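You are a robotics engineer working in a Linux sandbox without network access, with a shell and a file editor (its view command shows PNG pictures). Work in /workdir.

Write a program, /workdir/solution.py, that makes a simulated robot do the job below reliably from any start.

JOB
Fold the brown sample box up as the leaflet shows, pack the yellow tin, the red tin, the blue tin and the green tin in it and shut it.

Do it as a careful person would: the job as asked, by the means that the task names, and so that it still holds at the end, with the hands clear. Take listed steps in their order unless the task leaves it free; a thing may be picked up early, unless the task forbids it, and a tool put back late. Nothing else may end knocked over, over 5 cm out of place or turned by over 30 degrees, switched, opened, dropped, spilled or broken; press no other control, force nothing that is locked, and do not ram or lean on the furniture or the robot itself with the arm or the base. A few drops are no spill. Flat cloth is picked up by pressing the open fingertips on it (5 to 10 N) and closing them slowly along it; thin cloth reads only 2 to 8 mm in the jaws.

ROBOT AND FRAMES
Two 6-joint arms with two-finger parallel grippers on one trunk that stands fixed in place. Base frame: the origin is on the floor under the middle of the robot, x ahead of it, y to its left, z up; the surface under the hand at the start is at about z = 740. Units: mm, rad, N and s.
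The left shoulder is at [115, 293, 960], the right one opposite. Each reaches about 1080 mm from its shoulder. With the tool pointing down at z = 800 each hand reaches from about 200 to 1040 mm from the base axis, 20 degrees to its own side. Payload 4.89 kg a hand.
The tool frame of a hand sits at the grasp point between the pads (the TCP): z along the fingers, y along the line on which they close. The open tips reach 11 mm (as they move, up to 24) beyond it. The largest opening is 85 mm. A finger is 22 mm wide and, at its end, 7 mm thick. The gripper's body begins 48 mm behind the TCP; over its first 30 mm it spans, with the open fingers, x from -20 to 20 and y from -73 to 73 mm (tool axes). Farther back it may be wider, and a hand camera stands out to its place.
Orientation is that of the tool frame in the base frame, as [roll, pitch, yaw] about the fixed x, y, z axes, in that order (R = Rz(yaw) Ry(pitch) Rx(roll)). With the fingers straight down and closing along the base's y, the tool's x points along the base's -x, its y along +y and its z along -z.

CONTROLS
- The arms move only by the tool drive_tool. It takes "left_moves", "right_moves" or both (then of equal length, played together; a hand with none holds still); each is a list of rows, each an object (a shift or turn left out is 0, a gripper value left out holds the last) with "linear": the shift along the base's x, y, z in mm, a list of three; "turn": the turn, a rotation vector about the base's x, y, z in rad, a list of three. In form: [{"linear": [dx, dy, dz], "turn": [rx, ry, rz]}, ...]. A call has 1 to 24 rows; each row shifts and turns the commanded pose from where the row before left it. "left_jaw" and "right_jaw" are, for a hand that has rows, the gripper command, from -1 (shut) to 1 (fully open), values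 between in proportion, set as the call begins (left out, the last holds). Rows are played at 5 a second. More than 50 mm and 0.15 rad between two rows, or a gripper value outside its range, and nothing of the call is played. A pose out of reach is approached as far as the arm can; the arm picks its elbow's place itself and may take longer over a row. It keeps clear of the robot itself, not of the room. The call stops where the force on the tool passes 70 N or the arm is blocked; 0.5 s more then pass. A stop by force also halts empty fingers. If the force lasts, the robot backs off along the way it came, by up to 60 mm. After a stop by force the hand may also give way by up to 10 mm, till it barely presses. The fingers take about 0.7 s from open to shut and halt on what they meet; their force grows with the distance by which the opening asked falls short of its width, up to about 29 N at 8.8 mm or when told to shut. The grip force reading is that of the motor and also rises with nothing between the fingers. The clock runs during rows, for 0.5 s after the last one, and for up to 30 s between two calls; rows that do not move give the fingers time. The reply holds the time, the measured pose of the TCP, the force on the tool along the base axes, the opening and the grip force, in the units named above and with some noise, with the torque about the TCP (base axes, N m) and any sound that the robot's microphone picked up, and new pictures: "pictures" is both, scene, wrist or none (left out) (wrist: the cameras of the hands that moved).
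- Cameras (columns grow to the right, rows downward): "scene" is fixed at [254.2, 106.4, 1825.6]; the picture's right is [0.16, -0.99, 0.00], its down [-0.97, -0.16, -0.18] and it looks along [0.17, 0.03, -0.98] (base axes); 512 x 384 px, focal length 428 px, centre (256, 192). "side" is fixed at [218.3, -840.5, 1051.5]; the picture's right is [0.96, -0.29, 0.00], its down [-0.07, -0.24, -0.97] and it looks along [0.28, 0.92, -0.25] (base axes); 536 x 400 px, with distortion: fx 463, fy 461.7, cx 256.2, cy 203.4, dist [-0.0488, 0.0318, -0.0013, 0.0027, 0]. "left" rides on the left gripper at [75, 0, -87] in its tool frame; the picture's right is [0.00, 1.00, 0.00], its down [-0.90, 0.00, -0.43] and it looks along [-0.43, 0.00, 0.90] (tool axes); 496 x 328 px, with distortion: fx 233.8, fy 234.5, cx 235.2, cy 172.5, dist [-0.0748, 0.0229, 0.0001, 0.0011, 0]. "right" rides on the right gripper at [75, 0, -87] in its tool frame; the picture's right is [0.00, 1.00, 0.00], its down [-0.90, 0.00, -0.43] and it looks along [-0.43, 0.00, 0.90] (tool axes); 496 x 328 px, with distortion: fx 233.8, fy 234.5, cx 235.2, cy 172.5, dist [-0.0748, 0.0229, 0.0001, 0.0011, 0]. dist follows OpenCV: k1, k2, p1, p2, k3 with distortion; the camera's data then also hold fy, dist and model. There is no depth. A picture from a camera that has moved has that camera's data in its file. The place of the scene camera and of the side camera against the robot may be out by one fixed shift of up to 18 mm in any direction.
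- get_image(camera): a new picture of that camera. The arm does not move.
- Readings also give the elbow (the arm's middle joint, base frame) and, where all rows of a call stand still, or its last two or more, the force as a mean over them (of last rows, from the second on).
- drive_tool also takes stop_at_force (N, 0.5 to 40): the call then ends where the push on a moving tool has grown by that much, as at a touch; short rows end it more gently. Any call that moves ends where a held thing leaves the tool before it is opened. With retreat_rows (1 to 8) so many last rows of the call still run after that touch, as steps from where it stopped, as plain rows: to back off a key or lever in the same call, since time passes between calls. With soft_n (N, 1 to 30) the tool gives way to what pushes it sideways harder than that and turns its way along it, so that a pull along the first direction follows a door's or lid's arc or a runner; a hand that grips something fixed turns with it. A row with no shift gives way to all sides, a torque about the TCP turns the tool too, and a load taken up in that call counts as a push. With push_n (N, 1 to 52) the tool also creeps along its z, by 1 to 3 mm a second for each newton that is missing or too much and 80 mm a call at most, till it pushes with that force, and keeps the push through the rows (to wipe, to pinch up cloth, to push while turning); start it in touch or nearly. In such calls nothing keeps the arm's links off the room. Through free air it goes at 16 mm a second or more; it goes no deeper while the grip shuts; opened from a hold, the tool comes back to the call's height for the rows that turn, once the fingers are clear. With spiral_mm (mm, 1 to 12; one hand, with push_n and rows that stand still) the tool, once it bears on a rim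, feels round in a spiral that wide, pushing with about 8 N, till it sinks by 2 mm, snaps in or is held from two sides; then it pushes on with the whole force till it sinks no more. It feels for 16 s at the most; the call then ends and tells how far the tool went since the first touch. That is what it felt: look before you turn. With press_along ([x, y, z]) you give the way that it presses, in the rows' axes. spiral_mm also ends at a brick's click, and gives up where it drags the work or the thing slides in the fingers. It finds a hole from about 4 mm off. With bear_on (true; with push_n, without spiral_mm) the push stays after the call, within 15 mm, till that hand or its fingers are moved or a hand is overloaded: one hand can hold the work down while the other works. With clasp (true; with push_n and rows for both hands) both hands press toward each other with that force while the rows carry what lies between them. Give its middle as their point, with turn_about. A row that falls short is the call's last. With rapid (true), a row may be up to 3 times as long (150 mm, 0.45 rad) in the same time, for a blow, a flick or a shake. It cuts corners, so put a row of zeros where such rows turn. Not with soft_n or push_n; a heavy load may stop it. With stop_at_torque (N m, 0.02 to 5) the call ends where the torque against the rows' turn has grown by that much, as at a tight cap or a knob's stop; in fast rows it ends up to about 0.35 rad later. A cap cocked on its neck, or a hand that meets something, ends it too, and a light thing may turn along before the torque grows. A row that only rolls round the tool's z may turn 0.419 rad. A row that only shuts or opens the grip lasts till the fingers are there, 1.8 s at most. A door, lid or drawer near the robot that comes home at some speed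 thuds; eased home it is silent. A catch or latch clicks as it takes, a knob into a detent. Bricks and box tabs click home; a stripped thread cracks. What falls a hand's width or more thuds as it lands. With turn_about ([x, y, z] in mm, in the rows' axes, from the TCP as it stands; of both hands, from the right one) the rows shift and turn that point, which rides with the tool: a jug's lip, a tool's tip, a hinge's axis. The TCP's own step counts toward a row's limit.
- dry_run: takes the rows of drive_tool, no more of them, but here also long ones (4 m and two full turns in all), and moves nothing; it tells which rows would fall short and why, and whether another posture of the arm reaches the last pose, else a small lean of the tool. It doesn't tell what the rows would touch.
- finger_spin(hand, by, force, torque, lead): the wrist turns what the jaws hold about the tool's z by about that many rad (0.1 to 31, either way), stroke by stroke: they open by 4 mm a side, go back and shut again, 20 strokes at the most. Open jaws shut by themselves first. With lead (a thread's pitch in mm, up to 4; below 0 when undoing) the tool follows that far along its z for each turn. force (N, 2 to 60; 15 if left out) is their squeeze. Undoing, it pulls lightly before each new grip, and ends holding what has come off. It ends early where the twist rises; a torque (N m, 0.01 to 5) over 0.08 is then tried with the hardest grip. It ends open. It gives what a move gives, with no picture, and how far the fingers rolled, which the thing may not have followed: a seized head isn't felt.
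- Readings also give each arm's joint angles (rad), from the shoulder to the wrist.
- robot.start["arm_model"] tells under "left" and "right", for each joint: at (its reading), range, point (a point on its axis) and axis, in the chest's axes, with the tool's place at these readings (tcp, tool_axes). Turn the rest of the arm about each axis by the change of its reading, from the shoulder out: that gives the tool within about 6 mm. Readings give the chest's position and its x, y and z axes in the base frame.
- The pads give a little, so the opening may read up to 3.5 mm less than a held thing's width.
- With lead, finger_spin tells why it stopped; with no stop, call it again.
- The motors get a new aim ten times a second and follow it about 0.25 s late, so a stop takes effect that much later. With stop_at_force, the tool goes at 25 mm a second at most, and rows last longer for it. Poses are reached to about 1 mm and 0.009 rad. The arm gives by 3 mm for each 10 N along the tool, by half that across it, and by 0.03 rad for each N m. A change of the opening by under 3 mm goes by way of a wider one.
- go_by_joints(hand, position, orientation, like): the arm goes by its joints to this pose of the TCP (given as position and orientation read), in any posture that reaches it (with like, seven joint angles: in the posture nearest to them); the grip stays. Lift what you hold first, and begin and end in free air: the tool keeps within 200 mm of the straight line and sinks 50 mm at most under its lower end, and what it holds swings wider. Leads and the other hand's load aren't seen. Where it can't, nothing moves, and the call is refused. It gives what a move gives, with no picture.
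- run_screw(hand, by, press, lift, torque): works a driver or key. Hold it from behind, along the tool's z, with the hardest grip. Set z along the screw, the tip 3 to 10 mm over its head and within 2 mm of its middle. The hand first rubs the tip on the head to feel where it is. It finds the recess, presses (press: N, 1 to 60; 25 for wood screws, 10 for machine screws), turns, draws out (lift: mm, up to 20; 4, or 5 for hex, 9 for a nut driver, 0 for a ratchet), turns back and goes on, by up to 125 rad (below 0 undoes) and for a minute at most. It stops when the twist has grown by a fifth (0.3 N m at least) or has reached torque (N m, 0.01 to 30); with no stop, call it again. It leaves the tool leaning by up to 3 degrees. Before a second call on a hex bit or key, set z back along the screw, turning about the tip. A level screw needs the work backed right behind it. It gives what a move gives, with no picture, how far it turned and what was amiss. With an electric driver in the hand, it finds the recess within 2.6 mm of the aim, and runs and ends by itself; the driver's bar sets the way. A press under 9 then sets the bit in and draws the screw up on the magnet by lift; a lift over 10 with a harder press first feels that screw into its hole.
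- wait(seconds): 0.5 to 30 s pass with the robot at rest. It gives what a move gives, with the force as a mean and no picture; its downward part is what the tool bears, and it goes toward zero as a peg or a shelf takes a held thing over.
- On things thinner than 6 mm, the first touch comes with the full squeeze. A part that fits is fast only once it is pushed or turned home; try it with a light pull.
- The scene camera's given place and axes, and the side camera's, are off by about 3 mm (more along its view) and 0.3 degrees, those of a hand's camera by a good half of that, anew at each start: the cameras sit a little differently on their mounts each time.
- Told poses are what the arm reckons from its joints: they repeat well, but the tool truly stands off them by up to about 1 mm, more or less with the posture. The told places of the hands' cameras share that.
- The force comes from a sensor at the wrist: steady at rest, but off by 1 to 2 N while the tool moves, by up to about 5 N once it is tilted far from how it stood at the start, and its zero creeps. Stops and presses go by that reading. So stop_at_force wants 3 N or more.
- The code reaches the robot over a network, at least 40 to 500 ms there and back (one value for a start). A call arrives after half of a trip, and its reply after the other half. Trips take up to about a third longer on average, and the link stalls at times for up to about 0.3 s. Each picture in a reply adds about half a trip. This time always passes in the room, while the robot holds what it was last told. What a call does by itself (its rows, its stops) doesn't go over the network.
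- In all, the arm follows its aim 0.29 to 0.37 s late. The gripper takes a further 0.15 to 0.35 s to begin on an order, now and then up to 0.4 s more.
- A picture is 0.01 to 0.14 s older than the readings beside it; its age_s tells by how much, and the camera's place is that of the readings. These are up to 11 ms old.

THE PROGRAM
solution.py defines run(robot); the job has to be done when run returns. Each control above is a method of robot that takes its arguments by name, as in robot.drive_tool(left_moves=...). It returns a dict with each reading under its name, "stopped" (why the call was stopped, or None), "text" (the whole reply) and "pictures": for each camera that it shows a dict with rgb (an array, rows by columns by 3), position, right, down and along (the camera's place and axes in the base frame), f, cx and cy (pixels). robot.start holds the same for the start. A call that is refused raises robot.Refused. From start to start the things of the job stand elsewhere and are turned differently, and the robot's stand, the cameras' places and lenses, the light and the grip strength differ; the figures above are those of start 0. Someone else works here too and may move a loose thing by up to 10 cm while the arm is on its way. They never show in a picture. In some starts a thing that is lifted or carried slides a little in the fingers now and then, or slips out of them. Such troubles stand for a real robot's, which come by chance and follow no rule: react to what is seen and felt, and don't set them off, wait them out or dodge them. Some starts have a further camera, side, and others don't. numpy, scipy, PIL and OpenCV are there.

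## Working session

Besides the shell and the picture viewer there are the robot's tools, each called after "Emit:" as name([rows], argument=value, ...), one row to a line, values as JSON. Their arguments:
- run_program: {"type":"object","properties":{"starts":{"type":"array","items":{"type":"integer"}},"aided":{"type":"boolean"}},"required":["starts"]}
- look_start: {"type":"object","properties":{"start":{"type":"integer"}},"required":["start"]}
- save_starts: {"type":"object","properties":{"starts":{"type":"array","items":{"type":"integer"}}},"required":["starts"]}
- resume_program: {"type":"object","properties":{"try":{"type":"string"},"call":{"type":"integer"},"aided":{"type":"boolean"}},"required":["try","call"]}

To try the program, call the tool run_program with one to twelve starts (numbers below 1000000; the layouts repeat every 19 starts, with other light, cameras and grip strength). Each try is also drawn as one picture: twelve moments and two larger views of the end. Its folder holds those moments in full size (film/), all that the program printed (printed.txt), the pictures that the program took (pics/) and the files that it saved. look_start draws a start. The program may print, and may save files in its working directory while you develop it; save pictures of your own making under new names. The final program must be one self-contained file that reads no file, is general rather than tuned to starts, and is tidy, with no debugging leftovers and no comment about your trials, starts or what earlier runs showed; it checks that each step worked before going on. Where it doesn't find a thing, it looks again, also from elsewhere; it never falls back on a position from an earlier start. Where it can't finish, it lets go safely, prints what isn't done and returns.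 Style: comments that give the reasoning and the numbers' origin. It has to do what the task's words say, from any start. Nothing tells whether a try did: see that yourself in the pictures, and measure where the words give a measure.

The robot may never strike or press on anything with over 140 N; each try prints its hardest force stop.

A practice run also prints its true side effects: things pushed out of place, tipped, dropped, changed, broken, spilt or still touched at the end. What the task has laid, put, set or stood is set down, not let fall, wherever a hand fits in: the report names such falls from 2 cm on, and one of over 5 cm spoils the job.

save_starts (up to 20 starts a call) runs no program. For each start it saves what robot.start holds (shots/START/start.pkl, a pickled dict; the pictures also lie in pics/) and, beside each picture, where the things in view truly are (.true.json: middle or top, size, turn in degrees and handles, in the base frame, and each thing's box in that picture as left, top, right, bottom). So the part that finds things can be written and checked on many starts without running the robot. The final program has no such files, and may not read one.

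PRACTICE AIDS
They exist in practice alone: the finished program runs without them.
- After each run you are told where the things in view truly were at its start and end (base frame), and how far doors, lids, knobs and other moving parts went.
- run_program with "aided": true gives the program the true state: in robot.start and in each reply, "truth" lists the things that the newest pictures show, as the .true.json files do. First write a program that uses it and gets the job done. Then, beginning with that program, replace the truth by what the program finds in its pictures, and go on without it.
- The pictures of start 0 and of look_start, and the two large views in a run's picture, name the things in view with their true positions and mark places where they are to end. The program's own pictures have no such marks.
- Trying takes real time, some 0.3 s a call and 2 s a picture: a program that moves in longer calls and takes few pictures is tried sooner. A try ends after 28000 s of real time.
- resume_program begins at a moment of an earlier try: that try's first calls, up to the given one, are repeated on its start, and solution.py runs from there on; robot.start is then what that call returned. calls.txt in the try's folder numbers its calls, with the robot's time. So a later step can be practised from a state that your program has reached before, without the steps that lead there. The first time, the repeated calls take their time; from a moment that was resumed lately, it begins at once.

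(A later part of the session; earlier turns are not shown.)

Emit:
run_program(starts=[248,249,250,251,252,253,254,255,256,257,258,259])

```text
start 248: the program ran to its end; ended at 940 s after 396 calls; force stops 0; side effects: none; picture: runs/069_start248/film.png
truly, at the start (base frame, mm): brown sample box middle [547.0, -184.0, 741.0], turned 149.0 degrees; yellow tin middle [631.0, 115.0, 754.0], turned 82.0 degrees; brown sample box inside top [547.0, -185.0, 743.0], turned 149.0 degrees; red tin middle [567.0, 86.0, 754.0], turned 96.0 degrees; blue tin middle [496.0, 87.0, 754.0], turned 110.0 degrees; green tin middle [432.0, 58.0, 754.0], turned 124.0 degrees; brown sample box back wall middle [500.0, -264.0, 741.0], turned to -0.0 degrees (shut 90.0, open 0.0); brown sample box lid middle [455.0, -340.0, 741.0], turned to 0.0 degrees (shut 90.0, open 0.0); brown sample box left back ear middle [596.0, -320.0, 741.0], turned to 0.0 degrees (shut 90.0, open 0.0); brown sample box left lid wing middle [540.0, -393.0, 741.0], turned to 0.0 degrees (shut 90.0, open 0.0); brown sample box left side middle [643.0, -240.0, 741.0], turned to 0.0 degrees (shut 90.0, open 0.0); brown sample box lid flap middle [413.0, -412.0, 741.0], turned to 0.0 degrees (shut 90.0, open 0.0); brown sample box right lid wing middle [368.0, -292.0, 741.0], turned to 0.0 degrees (shut 90.0, open 0.0); brown sample box right back ear middle [405.0, -208.0, 741.0], turned to 0.0 degrees (shut 90.0, open 0.0); brown sample box right side middle [452.0, -128.0, 741.0], turned to 0.0 degrees (shut 90.0, open 0.0); brown sample box front wall middle [595.0, -103.0, 741.0], turned to -0.0 degrees (shut 90.0, open 0.0)
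truly, at the end (base frame, mm): brown sample box middle [487.0, -136.0, 741.0], turned -175.0 degrees; yellow tin middle [520.0, -161.0, 753.0], turned 25.0 degrees; brown sample box inside top [487.0, -138.0, 743.0], turned -175.0 degrees; red tin middle [455.0, -167.0, 753.0], turned 44.0 degrees; blue tin middle [516.0, -110.0, 753.0], turned 63.0 degrees; green tin middle [452.0, -119.0, 753.0], turned 83.0 degrees; sample tray middle [532.0, 87.0, 744.0], turned 102.0 degrees; brown sample box wall top middle [481.0, -70.0, 790.0], turned to 86.1 degrees (shut 90.0, open 0.0); brown sample box back wall middle [493.0, -206.0, 766.0], turned to 87.3 degrees (shut 90.0, open 0.0); brown sample box right back ear middle [433.0, -207.0, 766.0], turned to 89.4 degrees (shut 90.0, open 0.0); brown sample box front wall middle [481.0, -67.0, 766.0], turned to 89.4 degrees (shut 90.0, open 0.0); brown sample box inner wall middle [481.0, -74.0, 766.0], turned to 93.0 degrees (shut 90.0, open 0.0); brown sample box left front ear middle [538.0, -66.0, 765.0], turned to 89.6 degrees (shut 90.0, open 0.0); brown sample box lid flap middle [482.0, -79.0, 771.0], turned to 87.5 degrees (shut 90.0, open 0.0); brown sample box right front ear middle [423.0, -76.0, 766.0], turned to 89.6 degrees (shut 90.0, open 0.0); brown sample box left back ear middle [551.0, -197.0, 765.0], turned to 89.4 degrees (shut 90.0, open 0.0)
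truly, parts that move: brown sample box back wall turns from 90 (shut) to 0 (open) degrees: -0 at the start, -0.8 to 90.6 on the way, 87.3 at the end; brown sample box lid turns from 90 (shut) to 0 (open) degrees: 0 at the start, -1.4 to 92.1 on the way, 92.1 at the end; brown sample box left back ear turns from 90 (shut) to 0 (open) degrees: 0 at the start, -14.6 to 159.2 on the way, 89.4 at the end; brown sample box left lid wing turns from 90 (shut) to 0 (open) degrees: 0 at the start, 0 to 172 on the way, 97.7 at the end; brown sample box left side turns from 90 (shut) to 0 (open) degrees: 0 at the start, 0 to 141.5 on the way, 90.4 at the end; brown sample box lid flap turns from 90 (shut) to 0 (open) degrees: 0 at the start, 0 to 111.2 on the way, 87.5 at the end; brown sample box right lid wing turns from 90 (shut) to 0 (open) degrees: 0 at the start, 0 to 172 on the way, 97.6 at the end; brown sample box right back ear turns from 90 (shut) to 0 (open) degrees: 0 at the start, -11.1 to 159.3 on the way, 89.4 at the end
The box is folded, packed and shut.

start 249: the program ran to its end; ended at 877 s after 399 calls; force stops 0; side effects: none; picture: runs/069_start249/film.png
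truly, at the start (base frame, mm): brown sample box middle [352.0, -148.0, 741.0], turned -34.0 degrees; yellow tin middle [527.0, 253.0, 754.0], turned 67.0 degrees; brown sample box inside top [353.0, -146.0, 743.0], turned -34.0 degrees; red tin middle [457.0, 240.0, 754.0], turned 81.0 degrees; blue tin middle [389.0, 260.0, 754.0], turned 95.0 degrees; green tin middle [319.0, 248.0, 754.0], turned 109.0 degrees; sample box leaflet middle [690.0, -124.0, 873.0], turned -89.0 degrees; brown sample box right lid wing middle [538.0, -51.0, 741.0], turned to 0.0 degrees (shut 90.0, open 0.0); brown sample box right back ear middle [495.0, -133.0, 741.0], turned to 0.0 degrees (shut 90.0, open 0.0); brown sample box lid middle [453.0, 3.0, 741.0], turned to 0.0 degrees (shut 90.0, open 0.0); brown sample box back wall middle [404.0, -70.0, 741.0], turned to -0.0 degrees (shut 90.0, open 0.0); brown sample box lid flap middle [500.0, 72.0, 741.0], turned to 0.0 degrees (shut 90.0, open 0.0); brown sample box right side middle [443.0, -210.0, 741.0], turned to 0.0 degrees (shut 90.0, open 0.0); checked towel middle [676.0, 243.0, 760.0], its own corners [[719.0, 124.0, 741.0], [768.0, 179.0, 741.0], [569.0, 341.0, 743.0], [687.0, 235.0, 785.0]], 22% lying open; brown sample box left lid wing middle [372.0, 61.0, 741.0], turned to 0.0 degrees (shut 90.0, open 0.0); brown sample box left back ear middle [312.0, -9.0, 741.0], turned to 0.0 degrees (shut 90.0, open 0.0)
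truly, at the end (base frame, mm): brown sample box middle [395.0, -47.0, 741.0], turned -174.0 degrees; yellow tin middle [429.0, -73.0, 753.0], turned 3.0 degrees; brown sample box inside top [395.0, -49.0, 743.0], turned -174.0 degrees; red tin middle [365.0, -80.0, 753.0], turned 21.0 degrees; blue tin middle [423.0, -22.0, 753.0], turned 37.0 degrees; green tin middle [359.0, -29.0, 753.0], turned 59.0 degrees; sample tray middle [423.0, 250.0, 744.0], turned 87.0 degrees; checked towel middle [676.0, 243.0, 760.0], its own corners [[719.0, 124.0, 741.0], [768.0, 179.0, 741.0], [569.0, 341.0, 743.0], [687.0, 235.0, 785.0]], 22% lying open; yellow t-shirt middle [661.0, -480.0, 775.0], its own corners (two of the hem, then the upper outer ends) [[742.0, -485.0, 742.0], [666.0, -503.0, 741.0], [645.0, -382.0, 741.0], [722.0, -553.0, 743.0]], the middle of its top edge [569.0, -427.0, 742.0], 17% lying open; brown sample box left front ear middle [444.0, 24.0, 765.0], turned to 89.6 degrees (shut 90.0, open 0.0); brown sample box wall top middle [387.0, 18.0, 790.0], turned to 88.1 degrees (shut 90.0, open 0.0); brown sample box back wall middle [402.0, -117.0, 766.0], turned to 87.3 degrees (shut 90.0, open 0.0); brown sample box left back ear middle [461.0, -106.0, 765.0], turned to 89.4 degrees (shut 90.0, open 0.0); brown sample box front wall middle [387.0, 22.0, 766.0], turned to 89.4 degrees (shut 90.0, open 0.0); brown sample box inner wall middle [388.0, 14.0, 766.0], turned to 91.1 degrees (shut 90.0, open 0.0); brown sample box lid flap middle [388.0, 10.0, 772.0], turned to 87.8 degrees (shut 90.0, open 0.0)
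truly, parts that move: brown sample box right lid wing turns from 90 (shut) to 0 (open) degrees: 0 at the start, 0 to 172 on the way, 96.9 at the end; brown sample box right back ear turns from 90 (shut) to 0 (open) degrees: 0 at the start, -13.9 to 159.2 on the way, 89.4 at the end; brown sample box lid turns from 90 (shut) to 0 (open) degrees: 0 at the start, -0.5 to 91.6 on the way, 91.6 at the end; brown sample box back wall turns from 90 (shut) to 0 (open) degrees: -0 at the start, -1.1 to 90.7 on the way, 87.3 at the end; brown sample box lid flap turns from 90 (shut) to 0 (open) degrees: 0 at the start, 0 to 108.9 on the way, 87.8 at the end; brown sample box right side turns from 90 (shut) to 0 (open) degrees: 0 at the start, 0 to 141.2 on the way, 89.3 at the end; brown sample box left lid wing turns from 90 (shut) to 0 (open) degrees: 0 at the start, 0 to 172 on the way, 97.3 at the end; brown sample box left back ear turns from 90 (shut) to 0 (open) degrees: 0 at the start, -14.4 to 158.5 on the way, 89.4 at the end
The box is folded, packed and shut.

start 250: the program ran to its end; ended at 840 s after 397 calls; force stops 0; side effects: none; picture: runs/069_start250/film.png
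truly, at the start (base frame, mm): brown sample box middle [570.0, -190.0, 741.0], turned -171.0 degrees; yellow tin middle [455.0, 72.0, 754.0], turned -71.0 degrees; brown sample box inside top [570.0, -191.0, 743.0], turned -171.0 degrees; red tin middle [498.0, 128.0, 754.0], turned -57.0 degrees; blue tin middle [562.0, 159.0, 754.0], turned -43.0 degrees; green tin middle [605.0, 215.0, 754.0], turned -29.0 degrees; sample box leaflet middle [834.0, -175.0, 873.0], turned -89.0 degrees; brown sample box left back ear middle [694.0, -263.0, 741.0], turned to 0.0 degrees (shut 90.0, open 0.0); brown sample box left side middle [679.0, -172.0, 741.0], turned to 0.0 degrees (shut 90.0, open 0.0); brown sample box back wall middle [585.0, -282.0, 741.0], turned to -0.0 degrees (shut 90.0, open 0.0); brown sample box left lid wing middle [699.0, -355.0, 741.0], turned to 0.0 degrees (shut 90.0, open 0.0); brown sample box lid middle [600.0, -369.0, 741.0], turned to 0.0 degrees (shut 90.0, open 0.0); brown sample box left front ear middle [663.0, -78.0, 741.0], turned to -0.0 degrees (shut 90.0, open 0.0); brown sample box front wall middle [555.0, -98.0, 741.0], turned to -0.0 degrees (shut 90.0, open 0.0); brown sample box right back ear middle [476.0, -299.0, 741.0], turned to 0.0 degrees (shut 90.0, open 0.0); brown sample box right side middle [461.0, -208.0, 741.0], turned to 0.0 degrees (shut 90.0, open 0.0)
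truly, at the end (base frame, mm): brown sample box middle [532.0, -114.0, 741.0], turned -174.0 degrees; yellow tin middle [567.0, -138.0, 753.0], turned -113.0 degrees; brown sample box inside top [532.0, -115.0, 743.0], turned -174.0 degrees; red tin middle [503.0, -145.0, 753.0], turned -107.0 degrees; blue tin middle [560.0, -88.0, 753.0], turned -100.0 degrees; green tin middle [498.0, -94.0, 753.0], turned -93.0 degrees; sample tray middle [530.0, 143.0, 744.0], turned -51.0 degrees; brown sample box right back ear middle [480.0, -186.0, 766.0], turned to 89.4 degrees (shut 90.0, open 0.0); brown sample box wall top middle [526.0, -48.0, 790.0], turned to 87.1 degrees (shut 90.0, open 0.0); brown sample box back wall middle [539.0, -184.0, 766.0], turned to 87.3 degrees (shut 90.0, open 0.0); brown sample box front wall middle [525.0, -45.0, 766.0], turned to 89.4 degrees (shut 90.0, open 0.0); brown sample box right front ear middle [468.0, -54.0, 766.0], turned to 89.6 degrees (shut 90.0, open 0.0); brown sample box inner wall middle [526.0, -52.0, 766.0], turned to 92.1 degrees (shut 90.0, open 0.0); brown sample box lid flap middle [526.0, -56.0, 772.0], turned to 87.7 degrees (shut 90.0, open 0.0); brown sample box left front ear middle [583.0, -42.0, 766.0], turned to 89.6 degrees (shut 90.0, open 0.0); brown sample box left back ear middle [598.0, -173.0, 766.0], turned to 89.4 degrees (shut 90.0, open 0.0)
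truly, parts that move: brown sample box left back ear turns from 90 (shut) to 0 (open) degrees: 0 at the start, -12.2 to 158.2 on the way, 89.4 at the end; brown sample box left side turns from 90 (shut) to 0 (open) degrees: 0 at the start, 0 to 140.4 on the way, 89.7 at the end; brown sample box back wall turns from 90 (shut) to 0 (open) degrees: -0 at the start, -0.9 to 90.6 on the way, 87.3 at the end; brown sample box left lid wing turns from 90 (shut) to 0 (open) degrees: 0 at the start, 0 to 172 on the way, 96.8 at the end; brown sample box lid turns from 90 (shut) to 0 (open) degrees: 0 at the start, -0.8 to 91.8 on the way, 91.8 at the end; brown sample box left front ear turns from 90 (shut) to 0 (open) degrees: -0 at the start, -12.3 to 160.9 on the way, 89.6 at the end; brown sample box front wall turns from 90 (shut) to 0 (open) degrees: -0 at the start, -0.1 to 90.6 on the way, 89.4 at the end; brown sample box right back ear turns from 90 (shut) to 0 (open) degrees: 0 at the start, -12.5 to 159 on the way, 89.4 at the end
The box is folded, packed and shut.

start 251: the program ran to its end; ended at 916 s after 395 calls; force stops 0; side effects: none; picture: runs/069_start251/film.png
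truly, at the start (base frame, mm): brown sample box middle [498.0, -213.0, 741.0], turned -147.0 degrees; yellow tin middle [568.0, 248.0, 754.0], turned 102.0 degrees; brown sample box inside top [499.0, -214.0, 743.0], turned -147.0 degrees; red tin middle [518.0, 198.0, 754.0], turned 116.0 degrees; blue tin middle [452.0, 174.0, 754.0], turned 130.0 degrees; green tin middle [402.0, 124.0, 754.0], turned 144.0 degrees; brown sample box left side middle [590.0, -152.0, 741.0], turned to 0.0 degrees (shut 90.0, open 0.0); brown sample box front wall middle [446.0, -135.0, 741.0], turned to -0.0 degrees (shut 90.0, open 0.0); brown sample box left front ear middle [538.0, -73.0, 741.0], turned to -0.0 degrees (shut 90.0, open 0.0); brown sample box back wall middle [549.0, -291.0, 741.0], turned to -0.0 degrees (shut 90.0, open 0.0); brown sample box wall top middle [431.0, -112.0, 741.0], turned to -0.0 degrees (shut 90.0, open 0.0); brown sample box left back ear middle [641.0, -229.0, 741.0], turned to 0.0 degrees (shut 90.0, open 0.0); brown sample box inner wall middle [417.0, -89.0, 741.0], turned to 0.0 degrees (shut 90.0, open 0.0); brown sample box right side middle [405.0, -273.0, 741.0], turned to 0.0 degrees (shut 90.0, open 0.0); brown sample box right front ear middle [353.0, -194.0, 741.0], turned to -0.0 degrees (shut 90.0, open 0.0); brown sample box right back ear middle [456.0, -351.0, 741.0], turned to 0.0 degrees (shut 90.0, open 0.0)
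truly, at the end (base frame, mm): brown sample box middle [485.0, -143.0, 741.0], turned -175.0 degrees; yellow tin middle [519.0, -168.0, 753.0], turned 35.0 degrees; brown sample box inside top [485.0, -145.0, 743.0], turned -175.0 degrees; red tin middle [454.0, -173.0, 753.0], turned 57.0 degrees; blue tin middle [516.0, -117.0, 753.0], turned 77.0 degrees; green tin middle [450.0, -122.0, 753.0], turned 100.0 degrees; sample tray middle [485.0, 186.0, 744.0], turned 122.0 degrees; brown sample box wall top middle [479.0, -77.0, 790.0], turned to 86.5 degrees (shut 90.0, open 0.0); brown sample box back wall middle [491.0, -213.0, 766.0], turned to 87.3 degrees (shut 90.0, open 0.0); brown sample box right back ear middle [431.0, -214.0, 766.0], turned to 89.4 degrees (shut 90.0, open 0.0); brown sample box front wall middle [478.0, -74.0, 766.0], turned to 89.4 degrees (shut 90.0, open 0.0); brown sample box inner wall middle [479.0, -81.0, 766.0], turned to 92.6 degrees (shut 90.0, open 0.0); brown sample box left front ear middle [536.0, -72.0, 765.0], turned to 89.6 degrees (shut 90.0, open 0.0); brown sample box lid flap middle [479.0, -85.0, 772.0], turned to 87.8 degrees (shut 90.0, open 0.0); brown sample box right front ear middle [421.0, -83.0, 766.0], turned to 89.6 degrees (shut 90.0, open 0.0); brown sample box left back ear middle [550.0, -203.0, 765.0], turned to 89.4 degrees (shut 90.0, open 0.0)
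truly, parts that move: brown sample box left side turns from 90 (shut) to 0 (open) degrees: 0 at the start, 0 to 139.7 on the way, 90.1 at the end; brown sample box front wall turns from 90 (shut) to 0 (open) degrees: -0 at the start, -0.1 to 90.8 on the way, 89.4 at the end; brown sample box left front ear turns from 90 (shut) to 0 (open) degrees: -0 at the start, -10.7 to 160.5 on the way, 89.6 at the end; brown sample box back wall turns from 90 (shut) to 0 (open) degrees: -0 at the start, -0.9 to 90.6 on the way, 87.3 at the end; brown sample box wall top turns from 90 (shut) to 0 (open) degrees: -0 at the start, -0 to 98.5 on the way, 86.5 at the end; brown sample box left back ear turns from 90 (shut) to 0 (open) degrees: 0 at the start, -10.7 to 158.6 on the way, 89.4 at the end; brown sample box inner wall turns from 90 (shut) to 0 (open) degrees: 0 at the start, 0 to 108.6 on the way, 92.6 at the end; brown sample box right side turns from 90 (shut) to 0 (open) degrees: 0 at the start, 0 to 139.5 on the way, 89.1 at the end
The box is folded, packed and shut.

start 252: the program ran to its end; ended at 852 s after 407 calls; force stops 0; side effects: none; picture: runs/069_start252/film.png
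truly, at the start (base frame, mm): brown sample box middle [555.0, -56.0, 741.0], turned -165.0 degrees; yellow tin middle [383.0, 279.0, 754.0], turned -125.0 degrees; brown sample box inside top [556.0, -58.0, 743.0], turned -165.0 degrees; red tin middle [453.0, 277.0, 754.0], turned -111.0 degrees; blue tin middle [516.0, 243.0, 754.0], turned -97.0 degrees; green tin middle [587.0, 241.0, 754.0], turned -83.0 degrees; brown sample box back wall middle [580.0, -146.0, 741.0], turned to -0.0 degrees (shut 90.0, open 0.0); brown sample box right side middle [449.0, -86.0, 741.0], turned to 0.0 degrees (shut 90.0, open 0.0); brown sample box right back ear middle [474.0, -175.0, 741.0], turned to 0.0 degrees (shut 90.0, open 0.0); brown sample box left side middle [662.0, -27.0, 741.0], turned to 0.0 degrees (shut 90.0, open 0.0); brown sample box left back ear middle [687.0, -116.0, 741.0], turned to 0.0 degrees (shut 90.0, open 0.0); brown sample box lid middle [604.0, -231.0, 741.0], turned to 0.0 degrees (shut 90.0, open 0.0); brown sample box front wall middle [531.0, 34.0, 741.0], turned to -0.0 degrees (shut 90.0, open 0.0); brown sample box right lid wing middle [508.0, -261.0, 741.0], turned to 0.0 degrees (shut 90.0, open 0.0); brown sample box wall top middle [523.0, 60.0, 741.0], turned to -0.0 degrees (shut 90.0, open 0.0); brown sample box right front ear middle [424.0, 6.0, 741.0], turned to -0.0 degrees (shut 90.0, open 0.0)
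truly, at the end (base frame, mm): brown sample box middle [508.0, -88.0, 741.0], turned -174.0 degrees; yellow tin middle [543.0, -113.0, 753.0], turned 175.0 degrees; brown sample box inside top [509.0, -90.0, 743.0], turned -174.0 degrees; red tin middle [477.0, -119.0, 753.0], turned -179.0 degrees; blue tin middle [538.0, -63.0, 753.0], turned -162.0 degrees; green tin middle [473.0, -72.0, 753.0], turned -157.0 degrees; sample tray middle [485.0, 260.0, 744.0], turned -105.0 degrees; brown sample box wall top middle [502.0, -22.0, 790.0], turned to 86.2 degrees (shut 90.0, open 0.0); brown sample box right back ear middle [456.0, -160.0, 766.0], turned to 89.4 degrees (shut 90.0, open 0.0); brown sample box back wall middle [516.0, -158.0, 766.0], turned to 87.3 degrees (shut 90.0, open 0.0); brown sample box front wall middle [501.0, -19.0, 766.0], turned to 89.4 degrees (shut 90.0, open 0.0); brown sample box inner wall middle [502.0, -26.0, 766.0], turned to 92.9 degrees (shut 90.0, open 0.0); brown sample box lid flap middle [502.0, -30.0, 773.0], turned to 88.0 degrees (shut 90.0, open 0.0); brown sample box right front ear middle [444.0, -28.0, 766.0], turned to 89.6 degrees (shut 90.0, open 0.0); brown sample box left front ear middle [559.0, -16.0, 766.0], turned to 89.6 degrees (shut 90.0, open 0.0); brown sample box left back ear middle [575.0, -147.0, 766.0], turned to 89.4 degrees (shut 90.0, open 0.0)
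truly, parts that move: brown sample box back wall turns from 90 (shut) to 0 (open) degrees: -0 at the start, -0.6 to 90.6 on the way, 87.3 at the end; brown sample box right side turns from 90 (shut) to 0 (open) degrees: 0 at the start, 0 to 138.2 on the way, 89.1 at the end; brown sample box right back ear turns from 90 (shut) to 0 (open) degrees: 0 at the start, -7.6 to 158.3 on the way, 89.4 at the end; brown sample box left side turns from 90 (shut) to 0 (open) degrees: 0 at the start, 0 to 141.4 on the way, 89.7 at the end; brown sample box left back ear turns from 90 (shut) to 0 (open) degrees: 0 at the start, -14.3 to 158.4 on the way, 89.4 at the end; brown sample box lid turns from 90 (shut) to 0 (open) degrees: 0 at the start, -0.7 to 91.4 on the way, 91.4 at the end; brown sample box front wall turns from 90 (shut) to 0 (open) degrees: -0 at the start, -0.1 to 90.8 on the way, 89.4 at the end; brown sample box right lid wing turns from 90 (shut) to 0 (open) degrees: 0 at the start, 0 to 172 on the way, 96.6 at the end
Trying to pack the green tin: the left hand does not hold the green tin: its jaws read 0.0 mm
The box is folded, packed and shut.

start 253: the program ran to its end; ended at 857 s after 385 calls; force stops 0; side effects: none; picture: runs/069_start253/film.png
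truly, at the start (base frame, mm): brown sample box middle [482.0, -109.0, 741.0], turned 161.0 degrees; yellow tin middle [391.0, 212.0, 754.0], turned -123.0 degrees; brown sample box inside top [481.0, -111.0, 743.0], turned 161.0 degrees; red tin middle [461.0, 212.0, 754.0], turned -109.0 degrees; blue tin middle [525.0, 181.0, 754.0], turned -95.0 degrees; green tin middle [596.0, 181.0, 754.0], turned -81.0 degrees; brown sample box left back ear middle [557.0, -232.0, 741.0], turned to 0.0 degrees (shut 90.0, open 0.0); brown sample box left side middle [586.0, -144.0, 741.0], turned to 0.0 degrees (shut 90.0, open 0.0); sample box leaflet middle [849.0, -145.0, 873.0], turned -89.0 degrees; sample tray middle [493.0, 196.0, 744.0], turned -103.0 degrees; brown sample box left lid wing middle [518.0, -315.0, 741.0], turned to 0.0 degrees (shut 90.0, open 0.0); brown sample box left front ear middle [617.0, -54.0, 741.0], turned to -0.0 degrees (shut 90.0, open 0.0); brown sample box back wall middle [452.0, -197.0, 741.0], turned to -0.0 degrees (shut 90.0, open 0.0); checked towel middle [776.0, 193.0, 760.0], its own corners [[819.0, 74.0, 741.0], [868.0, 129.0, 741.0], [669.0, 291.0, 743.0], [787.0, 185.0, 785.0]], 22% lying open; brown sample box lid middle [424.0, -281.0, 741.0], turned to 0.0 degrees (shut 90.0, open 0.0); brown sample box front wall middle [511.0, -21.0, 741.0], turned to -0.0 degrees (shut 90.0, open 0.0)
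truly, at the end (base frame, mm): brown sample box middle [512.0, -129.0, 741.0], turned -170.0 degrees; yellow tin middle [551.0, -149.0, 753.0], turned -177.0 degrees; brown sample box inside top [513.0, -131.0, 743.0], turned -170.0 degrees; red tin middle [488.0, -161.0, 753.0], turned -162.0 degrees; blue tin middle [541.0, -99.0, 753.0], turned -148.0 degrees; green tin middle [477.0, -111.0, 753.0], turned -137.0 degrees; sample tray middle [493.0, 196.0, 744.0], turned -103.0 degrees; brown sample box right back ear middle [465.0, -205.0, 766.0], turned to 89.4 degrees (shut 90.0, open 0.0); brown sample box wall top middle [500.0, -64.0, 790.0], turned to 86.7 degrees (shut 90.0, open 0.0); brown sample box back wall middle [525.0, -198.0, 766.0], turned to 87.4 degrees (shut 90.0, open 0.0); brown sample box front wall middle [500.0, -61.0, 766.0], turned to 89.4 degrees (shut 90.0, open 0.0); brown sample box inner wall middle [501.0, -68.0, 766.0], turned to 92.5 degrees (shut 90.0, open 0.0); brown sample box left front ear middle [557.0, -54.0, 766.0], turned to 89.6 degrees (shut 90.0, open 0.0); brown sample box lid flap middle [502.0, -72.0, 771.0], turned to 87.3 degrees (shut 90.0, open 0.0); brown sample box right front ear middle [444.0, -75.0, 766.0], turned to 89.6 degrees (shut 90.0, open 0.0); brown sample box left back ear middle [583.0, -183.0, 765.0], turned to 89.4 degrees (shut 90.0, open 0.0)
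truly, parts that move: brown sample box left back ear turns from 90 (shut) to 0 (open) degrees: 0 at the start, -13.2 to 159 on the way, 89.4 at the end; brown sample box left side turns from 90 (shut) to 0 (open) degrees: 0 at the start, 0 to 140.9 on the way, 90 at the end; brown sample box left lid wing turns from 90 (shut) to 0 (open) degrees: 0 at the start, 0 to 172 on the way, 97 at the end; brown sample box left front ear turns from 90 (shut) to 0 (open) degrees: -0 at the start, -13.2 to 161.2 on the way, 89.6 at the end; brown sample box back wall turns from 90 (shut) to 0 (open) degrees: -0 at the start, -0.9 to 90.5 on the way, 87.4 at the end; brown sample box lid turns from 90 (shut) to 0 (open) degrees: 0 at the start, -0.5 to 92.2 on the way, 92.2 at the end; brown sample box front wall turns from 90 (shut) to 0 (open) degrees: -0 at the start, -0.1 to 90.6 on the way, 89.4 at the end; brown sample box lid flap turns from 90 (shut) to 0 (open) degrees: 0 at the start, 0 to 112.2 on the way, 87.3 at the end
The box is folded, packed and shut.

start 254: the program ran to its end; ended at 823 s after 390 calls; force stops 0; side effects: none; picture: runs/069_start254/film.png
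truly, at the start (base frame, mm): brown sample box middle [417.0, -208.0, 741.0], turned 152.0 degrees; yellow tin middle [373.0, 172.0, 754.0], turned -122.0 degrees; brown sample box inside top [416.0, -209.0, 743.0], turned 152.0 degrees; red tin middle [444.0, 174.0, 754.0], turned -108.0 degrees; blue tin middle [508.0, 144.0, 754.0], turned -94.0 degrees; green tin middle [579.0, 145.0, 754.0], turned -80.0 degrees; brown sample box left side middle [515.0, -259.0, 741.0], turned to -0.0 degrees (shut 90.0, open 0.0); brown sample box left front ear middle [559.0, -175.0, 741.0], turned to -0.0 degrees (shut 90.0, open 0.0); brown sample box left back ear middle [472.0, -341.0, 741.0], turned to 0.0 degrees (shut 90.0, open 0.0); sample box leaflet middle [846.0, -217.0, 873.0], turned -108.0 degrees; brown sample box front wall middle [460.0, -125.0, 741.0], turned to -0.0 degrees (shut 90.0, open 0.0); brown sample box wall top middle [473.0, -101.0, 741.0], turned to -0.0 degrees (shut 90.0, open 0.0); brown sample box inner wall middle [486.0, -77.0, 741.0], turned to -0.0 degrees (shut 90.0, open 0.0); brown sample box back wall middle [374.0, -290.0, 741.0], turned to -0.0 degrees (shut 90.0, open 0.0); brown sample box left lid wing middle [420.0, -417.0, 741.0], turned to 0.0 degrees (shut 90.0, open 0.0); sample tray middle [476.0, 159.0, 744.0], turned -102.0 degrees
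truly, at the end (base frame, mm): brown sample box middle [476.0, -155.0, 741.0], turned -174.0 degrees; yellow tin middle [512.0, -178.0, 753.0], turned -167.0 degrees; brown sample box inside top [477.0, -157.0, 743.0], turned -174.0 degrees; red tin middle [446.0, -186.0, 753.0], turned -160.0 degrees; blue tin middle [506.0, -129.0, 753.0], turned -146.0 degrees; green tin middle [442.0, -135.0, 753.0], turned -136.0 degrees; sample tray middle [476.0, 159.0, 744.0], turned -102.0 degrees; brown sample box wall top middle [469.0, -89.0, 790.0], turned to 86.5 degrees (shut 90.0, open 0.0); brown sample box back wall middle [484.0, -225.0, 766.0], turned to 87.3 degrees (shut 90.0, open 0.0); brown sample box right back ear middle [424.0, -227.0, 766.0], turned to 89.4 degrees (shut 90.0, open 0.0); brown sample box front wall middle [469.0, -86.0, 766.0], turned to 89.4 degrees (shut 90.0, open 0.0); brown sample box left front ear middle [526.0, -83.0, 765.0], turned to 89.6 degrees (shut 90.0, open 0.0); brown sample box inner wall middle [470.0, -93.0, 766.0], turned to 92.7 degrees (shut 90.0, open 0.0); brown sample box lid flap middle [470.0, -97.0, 773.0], turned to 88.1 degrees (shut 90.0, open 0.0); brown sample box right front ear middle [412.0, -96.0, 766.0], turned to 89.6 degrees (shut 90.0, open 0.0); brown sample box left back ear middle [543.0, -214.0, 765.0], turned to 89.4 degrees (shut 90.0, open 0.0)
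truly, parts that move: brown sample box left side turns from 90 (shut) to 0 (open) degrees: -0 at the start, -0 to 141 on the way, 90.3 at the end; brown sample box left front ear turns from 90 (shut) to 0 (open) degrees: -0 at the start, -13.6 to 160.2 on the way, 89.6 at the end; brown sample box left back ear turns from 90 (shut) to 0 (open) degrees: 0 at the start, -13.6 to 158.4 on the way, 89.4 at the end; brown sample box front wall turns from 90 (shut) to 0 (open) degrees: -0 at the start, -0.1 to 90.8 on the way, 89.4 at the end; brown sample box wall top turns from 90 (shut) to 0 (open) degrees: -0 at the start, -0 to 98 on the way, 86.5 at the end; brown sample box inner wall turns from 90 (shut) to 0 (open) degrees: -0 at the start, -0 to 109.2 on the way, 92.7 at the end; brown sample box back wall turns from 90 (shut) to 0 (open) degrees: -0 at the start, -0.9 to 90.6 on the way, 87.3 at the end; brown sample box left lid wing turns from 90 (shut) to 0 (open) degrees: 0 at the start, 0 to 172 on the way, 96.7 at the end
The box is folded, packed and shut.

start 255: the program ran to its end; ended at 1046 s after 397 calls; force stops 0; side effects: none; picture: runs/069_start255/film.png
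truly, at the start (base frame, mm): brown sample box middle [425.0, -185.0, 741.0], turned 176.0 degrees; yellow tin middle [393.0, 136.0, 754.0], turned -98.0 degrees; brown sample box inside top [425.0, -186.0, 743.0], turned 176.0 degrees; red tin middle [458.0, 166.0, 754.0], turned -84.0 degrees; blue tin middle [528.0, 165.0, 754.0], turned -70.0 degrees; green tin middle [593.0, 195.0, 754.0], turned -56.0 degrees; brown sample box left side middle [536.0, -192.0, 741.0], turned to 0.0 degrees (shut 90.0, open 0.0); sample tray middle [493.0, 165.0, 744.0], turned -78.0 degrees; sample box leaflet middle [793.0, -244.0, 873.0], turned -88.0 degrees; brown sample box left front ear middle [542.0, -97.0, 741.0], turned to -0.0 degrees (shut 90.0, open 0.0); brown sample box left back ear middle [529.0, -285.0, 741.0], turned to 0.0 degrees (shut 90.0, open 0.0); brown sample box front wall middle [432.0, -92.0, 741.0], turned to -0.0 degrees (shut 90.0, open 0.0); brown sample box back wall middle [419.0, -278.0, 741.0], turned to -0.0 degrees (shut 90.0, open 0.0); brown sample box wall top middle [433.0, -64.0, 741.0], turned to -0.0 degrees (shut 90.0, open 0.0); brown sample box left lid wing middle [513.0, -375.0, 741.0], turned to 0.0 degrees (shut 90.0, open 0.0); brown sample box inner wall middle [435.0, -37.0, 741.0], turned to 0.0 degrees (shut 90.0, open 0.0)
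truly, at the end (base frame, mm): brown sample box middle [488.0, -144.0, 741.0], turned -175.0 degrees; yellow tin middle [520.0, -169.0, 753.0], turned -142.0 degrees; brown sample box inside top [488.0, -146.0, 743.0], turned -175.0 degrees; red tin middle [457.0, -176.0, 753.0], turned -136.0 degrees; blue tin middle [517.0, -120.0, 753.0], turned -126.0 degrees; green tin middle [452.0, -125.0, 753.0], turned -117.0 degrees; sample tray middle [493.0, 165.0, 744.0], turned -78.0 degrees; brown sample box wall top middle [482.0, -78.0, 790.0], turned to 87.0 degrees (shut 90.0, open 0.0); brown sample box right back ear middle [434.0, -215.0, 766.0], turned to 89.4 degrees (shut 90.0, open 0.0); brown sample box back wall middle [494.0, -214.0, 766.0], turned to 87.3 degrees (shut 90.0, open 0.0); brown sample box front wall middle [481.0, -75.0, 766.0], turned to 89.4 degrees (shut 90.0, open 0.0); brown sample box inner wall middle [482.0, -82.0, 766.0], turned to 92.2 degrees (shut 90.0, open 0.0); brown sample box lid flap middle [482.0, -87.0, 773.0], turned to 88.1 degrees (shut 90.0, open 0.0); brown sample box left front ear middle [539.0, -73.0, 765.0], turned to 89.6 degrees (shut 90.0, open 0.0); brown sample box right front ear middle [424.0, -84.0, 766.0], turned to 89.6 degrees (shut 90.0, open 0.0); brown sample box left back ear middle [553.0, -204.0, 765.0], turned to 89.4 degrees (shut 90.0, open 0.0)
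truly, parts that move: brown sample box left side turns from 90 (shut) to 0 (open) degrees: 0 at the start, 0 to 140.2 on the way, 90.1 at the end; brown sample box left front ear turns from 90 (shut) to 0 (open) degrees: -0 at the start, -11.7 to 160.9 on the way, 89.6 at the end; brown sample box left back ear turns from 90 (shut) to 0 (open) degrees: 0 at the start, -11.7 to 158.8 on the way, 89.4 at the end; brown sample box front wall turns from 90 (shut) to 0 (open) degrees: -0 at the start, -0.1 to 90.8 on the way, 89.4 at the end; brown sample box back wall turns from 90 (shut) to 0 (open) degrees: -0 at the start, -1 to 90.6 on the way, 87.3 at the end; brown sample box wall top turns from 90 (shut) to 0 (open) degrees: -0 at the start, -0 to 98.2 on the way, 87 at the end; brown sample box left lid wing turns from 90 (shut) to 0 (open) degrees: 0 at the start, 0 to 172 on the way, 98.4 at the end; brown sample box inner wall turns from 90 (shut) to 0 (open) degrees: 0 at the start, 0 to 108.3 on the way, 92.2 at the end
The box is folded, packed and shut.

start 256: the program ran to its end; ended at 826 s after 398 calls; force stops 0; side effects: none; picture: runs/069_start256/film.png
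truly, at the start (base frame, mm): brown sample box middle [501.0, -57.0, 741.0], turned -173.0 degrees; yellow tin middle [304.0, 227.0, 754.0], turned -103.0 degrees; brown sample box inside top [501.0, -59.0, 743.0], turned -173.0 degrees; red tin middle [371.0, 252.0, 754.0], turned -89.0 degrees; blue tin middle [441.0, 245.0, 754.0], turned -75.0 degrees; green tin middle [508.0, 270.0, 754.0], turned -61.0 degrees; checked towel middle [726.0, 293.0, 760.0], its own corners [[769.0, 174.0, 741.0], [818.0, 229.0, 741.0], [619.0, 391.0, 743.0], [737.0, 285.0, 785.0]], 22% lying open; brown sample box back wall middle [512.0, -149.0, 741.0], turned to -0.0 degrees (shut 90.0, open 0.0); brown sample box left back ear middle [622.0, -136.0, 741.0], turned to 0.0 degrees (shut 90.0, open 0.0); brown sample box lid middle [523.0, -237.0, 741.0], turned to 0.0 degrees (shut 90.0, open 0.0); brown sample box left side middle [611.0, -44.0, 741.0], turned to 0.0 degrees (shut 90.0, open 0.0); brown sample box left lid wing middle [622.0, -228.0, 741.0], turned to 0.0 degrees (shut 90.0, open 0.0); brown sample box right back ear middle [402.0, -162.0, 741.0], turned to 0.0 degrees (shut 90.0, open 0.0); brown sample box right side middle [391.0, -70.0, 741.0], turned to 0.0 degrees (shut 90.0, open 0.0); sample box leaflet middle [807.0, -71.0, 873.0], turned -74.0 degrees; brown sample box right lid wing middle [424.0, -252.0, 741.0], turned to 0.0 degrees (shut 90.0, open 0.0)
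truly, at the end (base frame, mm): brown sample box middle [474.0, -71.0, 741.0], turned -174.0 degrees; yellow tin middle [507.0, -96.0, 753.0], turned -149.0 degrees; brown sample box inside top [474.0, -72.0, 743.0], turned -174.0 degrees; red tin middle [444.0, -103.0, 753.0], turned -144.0 degrees; blue tin middle [503.0, -47.0, 753.0], turned -133.0 degrees; green tin middle [438.0, -52.0, 753.0], turned -126.0 degrees; sample tray middle [406.0, 249.0, 744.0], turned -83.0 degrees; brown sample box wall top middle [467.0, -5.0, 790.0], turned to 88.3 degrees (shut 90.0, open 0.0); brown sample box back wall middle [481.0, -140.0, 766.0], turned to 87.3 degrees (shut 90.0, open 0.0); brown sample box right back ear middle [421.0, -142.0, 766.0], turned to 89.4 degrees (shut 90.0, open 0.0); brown sample box front wall middle [467.0, -1.0, 766.0], turned to 89.4 degrees (shut 90.0, open 0.0); brown sample box left front ear middle [524.0, 1.0, 766.0], turned to 89.6 degrees (shut 90.0, open 0.0); brown sample box inner wall middle [467.0, -9.0, 766.0], turned to 90.8 degrees (shut 90.0, open 0.0); yellow t-shirt middle [711.0, -430.0, 775.0], its own corners (two of the hem, then the upper outer ends) [[792.0, -435.0, 742.0], [716.0, -453.0, 741.0], [695.0, -332.0, 741.0], [772.0, -503.0, 743.0]], the middle of its top edge [619.0, -377.0, 742.0], 17% lying open; brown sample box lid flap middle [468.0, -13.0, 773.0], turned to 88.2 degrees (shut 90.0, open 0.0); brown sample box left back ear middle [539.0, -130.0, 765.0], turned to 89.4 degrees (shut 90.0, open 0.0)
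truly, parts that move: brown sample box back wall turns from 90 (shut) to 0 (open) degrees: -0 at the start, -0.5 to 90.7 on the way, 87.3 at the end; brown sample box left back ear turns from 90 (shut) to 0 (open) degrees: 0 at the start, -12.4 to 158.5 on the way, 89.4 at the end; brown sample box lid turns from 90 (shut) to 0 (open) degrees: 0 at the start, -1.1 to 91.1 on the way, 91.1 at the end; brown sample box left side turns from 90 (shut) to 0 (open) degrees: 0 at the start, 0 to 140.5 on the way, 89.9 at the end; brown sample box left lid wing turns from 90 (shut) to 0 (open) degrees: 0 at the start, 0 to 172 on the way, 96.8 at the end; brown sample box right back ear turns from 90 (shut) to 0 (open) degrees: 0 at the start, -10.2 to 158.5 on the way, 89.4 at the end; brown sample box right side turns from 90 (shut) to 0 (open) degrees: 0 at the start, 0 to 139.4 on the way, 89.1 at the end; brown sample box right lid wing turns from 90 (shut) to 0 (open) degrees: 0 at the start, 0 to 172 on the way, 96.5 at the end
Trying to pack the blue tin: the left hand does not hold the blue tin: its jaws read 0.0 mm
The box is folded, packed and shut.

start 257: the program ran to its end; ended at 851 s after 389 calls; force stops 0; side effects: none; picture: runs/069_start257/film.png
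truly, at the start (base frame, mm): brown sample box middle [425.0, -120.0, 741.0], turned -148.0 degrees; yellow tin middle [304.0, 288.0, 754.0], turned -116.0 degrees; brown sample box inside top [426.0, -122.0, 743.0], turned -148.0 degrees; red tin middle [374.0, 297.0, 754.0], turned -102.0 degrees; blue tin middle [442.0, 275.0, 754.0], turned -88.0 degrees; green tin middle [512.0, 284.0, 754.0], turned -73.0 degrees; sample tray middle [408.0, 286.0, 744.0], turned -95.0 degrees; brown sample box left back ear middle [568.0, -141.0, 741.0], turned to 0.0 degrees (shut 90.0, open 0.0); brown sample box left side middle [519.0, -62.0, 741.0], turned to 0.0 degrees (shut 90.0, open 0.0); sample box leaflet middle [775.0, -135.0, 873.0], turned -79.0 degrees; brown sample box back wall middle [474.0, -200.0, 741.0], turned to -0.0 degrees (shut 90.0, open 0.0); brown sample box left lid wing middle [607.0, -225.0, 741.0], turned to 0.0 degrees (shut 90.0, open 0.0); checked towel middle [726.0, 243.0, 760.0], its own corners [[769.0, 124.0, 741.0], [818.0, 179.0, 741.0], [619.0, 341.0, 743.0], [737.0, 235.0, 785.0]], 22% lying open; brown sample box left front ear middle [469.0, 19.0, 741.0], turned to -0.0 degrees (shut 90.0, open 0.0); brown sample box lid middle [520.0, -274.0, 741.0], turned to 0.0 degrees (shut 90.0, open 0.0); brown sample box front wall middle [376.0, -41.0, 741.0], turned to -0.0 degrees (shut 90.0, open 0.0)
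truly, at the end (base frame, mm): brown sample box middle [455.0, -127.0, 741.0], turned -174.0 degrees; yellow tin middle [491.0, -154.0, 753.0], turned -170.0 degrees; brown sample box inside top [455.0, -129.0, 743.0], turned -174.0 degrees; red tin middle [426.0, -159.0, 753.0], turned -164.0 degrees; blue tin middle [484.0, -100.0, 753.0], turned -150.0 degrees; green tin middle [421.0, -109.0, 753.0], turned -141.0 degrees; sample tray middle [408.0, 286.0, 744.0], turned -95.0 degrees; brown sample box wall top middle [448.0, -61.0, 790.0], turned to 88.1 degrees (shut 90.0, open 0.0); brown sample box back wall middle [462.0, -197.0, 766.0], turned to 87.3 degrees (shut 90.0, open 0.0); brown sample box left front ear middle [505.0, -56.0, 765.0], turned to 89.6 degrees (shut 90.0, open 0.0); brown sample box front wall middle [448.0, -58.0, 766.0], turned to 89.4 degrees (shut 90.0, open 0.0); brown sample box right back ear middle [402.0, -199.0, 766.0], turned to 89.4 degrees (shut 90.0, open 0.0); yellow t-shirt middle [711.0, -480.0, 775.0], its own corners (two of the hem, then the upper outer ends) [[792.0, -485.0, 742.0], [716.0, -503.0, 741.0], [695.0, -382.0, 741.0], [772.0, -553.0, 743.0]], the middle of its top edge [619.0, -427.0, 742.0], 17% lying open; brown sample box inner wall middle [449.0, -65.0, 766.0], turned to 91.0 degrees (shut 90.0, open 0.0); brown sample box lid flap middle [449.0, -70.0, 773.0], turned to 88.1 degrees (shut 90.0, open 0.0); brown sample box left back ear middle [521.0, -187.0, 765.0], turned to 89.4 degrees (shut 90.0, open 0.0)
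truly, parts that move: brown sample box left back ear turns from 90 (shut) to 0 (open) degrees: 0 at the start, -11.6 to 159.1 on the way, 89.4 at the end; brown sample box left side turns from 90 (shut) to 0 (open) degrees: 0 at the start, 0 to 140.1 on the way, 90.5 at the end; brown sample box back wall turns from 90 (shut) to 0 (open) degrees: -0 at the start, -0.8 to 90.6 on the way, 87.3 at the end; brown sample box left lid wing turns from 90 (shut) to 0 (open) degrees: 0 at the start, 0 to 172 on the way, 97 at the end; brown sample box left front ear turns from 90 (shut) to 0 (open) degrees: -0 at the start, -11.6 to 160.1 on the way, 89.6 at the end; brown sample box lid turns from 90 (shut) to 0 (open) degrees: 0 at the start, -0.3 to 91.2 on the way, 91.2 at the end; brown sample box front wall turns from 90 (shut) to 0 (open) degrees: -0 at the start, -0.1 to 90.7 on the way, 89.4 at the end; brown sample box right lid wing turns from 90 (shut) to 0 (open) degrees: 0 at the start, 0 to 172 on the way, 96.8 at the end
The box is folded, packed and shut.

start 258: the program ran to its end; ended at 833 s after 382 calls; force stops 0; side effects: none; picture: runs/069_start258/film.png
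truly, at the start (base frame, mm): brown sample box middle [557.0, -168.0, 741.0], turned -176.0 degrees; yellow tin middle [402.0, 32.0, 754.0], turned -21.0 degrees; brown sample box inside top [557.0, -169.0, 743.0], turned -176.0 degrees; red tin middle [386.0, 101.0, 754.0], turned -7.0 degrees; blue tin middle [403.0, 170.0, 754.0], turned 7.0 degrees; green tin middle [388.0, 239.0, 754.0], turned 21.0 degrees; brown sample box left lid wing middle [669.0, -345.0, 741.0], turned to 0.0 degrees (shut 90.0, open 0.0); brown sample box left back ear middle [673.0, -253.0, 741.0], turned to 0.0 degrees (shut 90.0, open 0.0); brown sample box lid middle [569.0, -348.0, 741.0], turned to 0.0 degrees (shut 90.0, open 0.0); brown sample box back wall middle [563.0, -261.0, 741.0], turned to -0.0 degrees (shut 90.0, open 0.0); brown sample box left side middle [667.0, -160.0, 741.0], turned to 0.0 degrees (shut 90.0, open 0.0); sample box leaflet middle [903.0, -196.0, 873.0], turned -89.0 degrees; brown sample box lid flap middle [575.0, -432.0, 741.0], turned to 0.0 degrees (shut 90.0, open 0.0); checked towel middle [826.0, 193.0, 760.0], its own corners [[869.0, 74.0, 741.0], [918.0, 129.0, 741.0], [719.0, 292.0, 743.0], [837.0, 185.0, 785.0]], 22% lying open; brown sample box right lid wing middle [469.0, -358.0, 741.0], turned to 0.0 degrees (shut 90.0, open 0.0); yellow t-shirt middle [811.0, -530.0, 775.0], its own corners (two of the hem, then the upper outer ends) [[892.0, -534.0, 742.0], [816.0, -553.0, 741.0], [795.0, -431.0, 741.0], [872.0, -603.0, 743.0]], the middle of its top edge [720.0, -477.0, 742.0], 17% lying open
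truly, at the end (base frame, mm): brown sample box middle [543.0, -106.0, 741.0], turned -174.0 degrees; yellow tin middle [577.0, -131.0, 753.0], turned -56.0 degrees; brown sample box inside top [543.0, -108.0, 743.0], turned -174.0 degrees; red tin middle [512.0, -138.0, 753.0], turned -46.0 degrees; blue tin middle [573.0, -79.0, 753.0], turned -40.0 degrees; green tin middle [508.0, -88.0, 753.0], turned -36.0 degrees; sample tray middle [395.0, 135.0, 744.0], turned -1.0 degrees; brown sample box right back ear middle [491.0, -178.0, 766.0], turned to 89.4 degrees (shut 90.0, open 0.0); brown sample box wall top middle [536.0, -40.0, 790.0], turned to 88.0 degrees (shut 90.0, open 0.0); brown sample box back wall middle [551.0, -176.0, 766.0], turned to 87.3 degrees (shut 90.0, open 0.0); brown sample box front wall middle [536.0, -37.0, 766.0], turned to 89.4 degrees (shut 90.0, open 0.0); brown sample box right front ear middle [479.0, -47.0, 766.0], turned to 89.6 degrees (shut 90.0, open 0.0); brown sample box inner wall middle [536.0, -44.0, 766.0], turned to 91.1 degrees (shut 90.0, open 0.0); brown sample box lid flap middle [537.0, -49.0, 772.0], turned to 87.8 degrees (shut 90.0, open 0.0); brown sample box left front ear middle [593.0, -34.0, 766.0], turned to 89.6 degrees (shut 90.0, open 0.0); brown sample box left back ear middle [610.0, -165.0, 766.0], turned to 89.4 degrees (shut 90.0, open 0.0)
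truly, parts that move: brown sample box left lid wing turns from 90 (shut) to 0 (open) degrees: 0 at the start, 0 to 172 on the way, 97 at the end; brown sample box left back ear turns from 90 (shut) to 0 (open) degrees: 0 at the start, -13.1 to 158.1 on the way, 89.4 at the end; brown sample box lid turns from 90 (shut) to 0 (open) degrees: 0 at the start, -1.4 to 91.7 on the way, 91.7 at the end; brown sample box back wall turns from 90 (shut) to 0 (open) degrees: -0 at the start, -0.6 to 90.6 on the way, 87.3 at the end; brown sample box left side turns from 90 (shut) to 0 (open) degrees: 0 at the start, 0 to 140.8 on the way, 89.7 at the end; brown sample box lid flap turns from 90 (shut) to 0 (open) degrees: 0 at the start, 0 to 111.7 on the way, 87.8 at the end; brown sample box right lid wing turns from 90 (shut) to 0 (open) degrees: 0 at the start, 0 to 172 on the way, 96.7 at the end; brown sample box right back ear turns from 90 (shut) to 0 (open) degrees: 0 at the start, -8.3 to 158.1 on the way, 89.4 at the end
The box is folded, packed and shut.

start 259: the program ran to its end; ended at 834 s after 389 calls; force stops 0; side effects: none; picture: runs/069_start259/film.png
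truly, at the start (base frame, mm): brown sample box middle [352.0, -167.0, 741.0], turned 176.0 degrees; yellow tin middle [333.0, 205.0, 754.0], turned -150.0 degrees; brown sample box inside top [352.0, -169.0, 743.0], turned 176.0 degrees; red tin middle [396.0, 172.0, 754.0], turned -136.0 degrees; blue tin middle [438.0, 116.0, 754.0], turned -122.0 degrees; green tin middle [502.0, 84.0, 754.0], turned -108.0 degrees; sample box leaflet middle [710.0, -230.0, 873.0], turned -90.0 degrees; checked towel middle [726.0, 143.0, 760.0], its own corners [[769.0, 24.0, 741.0], [818.0, 79.0, 741.0], [619.0, 241.0, 743.0], [737.0, 135.0, 785.0]], 22% lying open; brown sample box left back ear middle [456.0, -267.0, 741.0], turned to 0.0 degrees (shut 90.0, open 0.0); brown sample box left side middle [462.0, -174.0, 741.0], turned to -0.0 degrees (shut 90.0, open 0.0); brown sample box left lid wing middle [439.0, -357.0, 741.0], turned to 0.0 degrees (shut 90.0, open 0.0); brown sample box left front ear middle [468.0, -80.0, 741.0], turned to -0.0 degrees (shut 90.0, open 0.0); sample tray middle [417.0, 144.0, 744.0], turned -130.0 degrees; brown sample box back wall middle [346.0, -260.0, 741.0], turned to -0.0 degrees (shut 90.0, open 0.0); yellow t-shirt middle [711.0, -580.0, 775.0], its own corners (two of the hem, then the upper outer ends) [[792.0, -585.0, 742.0], [716.0, -603.0, 741.0], [695.0, -482.0, 741.0], [772.0, -653.0, 743.0]], the middle of its top edge [619.0, -527.0, 742.0], 17% lying open; brown sample box lid middle [340.0, -348.0, 741.0], turned to -0.0 degrees (shut 90.0, open 0.0)
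truly, at the end (base frame, mm): brown sample box middle [420.0, -87.0, 741.0], turned -174.0 degrees; yellow tin middle [457.0, -110.0, 753.0], turned 164.0 degrees; brown sample box inside top [421.0, -89.0, 743.0], turned -174.0 degrees; red tin middle [392.0, -117.0, 753.0], turned 177.0 degrees; blue tin middle [452.0, -60.0, 753.0], turned -167.0 degrees; green tin middle [386.0, -67.0, 753.0], turned -155.0 degrees; sample tray middle [417.0, 144.0, 744.0], turned -130.0 degrees; brown sample box wall top middle [414.0, -21.0, 790.0], turned to 87.1 degrees (shut 90.0, open 0.0); brown sample box left front ear middle [471.0, -16.0, 765.0], turned to 89.6 degrees (shut 90.0, open 0.0); brown sample box back wall middle [427.0, -157.0, 766.0], turned to 87.3 degrees (shut 90.0, open 0.0); brown sample box front wall middle [414.0, -18.0, 766.0], turned to 89.4 degrees (shut 90.0, open 0.0); brown sample box left back ear middle [486.0, -147.0, 765.0], turned to 89.4 degrees (shut 90.0, open 0.0); brown sample box inner wall middle [414.0, -25.0, 766.0], turned to 92.0 degrees (shut 90.0, open 0.0); brown sample box lid flap middle [415.0, -29.0, 773.0], turned to 87.9 degrees (shut 90.0, open 0.0); brown sample box right back ear middle [367.0, -158.0, 766.0], turned to 89.4 degrees (shut 90.0, open 0.0); brown sample box right front ear middle [357.0, -27.0, 766.0], turned to 89.6 degrees (shut 90.0, open 0.0)
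truly, parts that move: brown sample box left back ear turns from 90 (shut) to 0 (open) degrees: 0 at the start, -10.7 to 159 on the way, 89.4 at the end; brown sample box left side turns from 90 (shut) to 0 (open) degrees: -0 at the start, -0 to 139.7 on the way, 90.3 at the end; brown sample box left lid wing turns from 90 (shut) to 0 (open) degrees: 0 at the start, 0 to 172 on the way, 96.9 at the end; brown sample box left front ear turns from 90 (shut) to 0 (open) degrees: -0 at the start, -10.7 to 160.4 on the way, 89.6 at the end; brown sample box back wall turns from 90 (shut) to 0 (open) degrees: -0 at the start, -0.9 to 90.8 on the way, 87.3 at the end; brown sample box lid turns from 90 (shut) to 0 (open) degrees: -0 at the start, -0.9 to 91.5 on the way, 91.5 at the end; brown sample box lid flap turns from 90 (shut) to 0 (open) degrees: 0 at the start, 0 to 109.4 on the way, 87.9 at the end; brown sample box right lid wing turns from 90 (shut) to 0 (open) degrees: 0 at the start, 0 to 172 on the way, 96.6 at the end
The box is folded, packed and shut.
```

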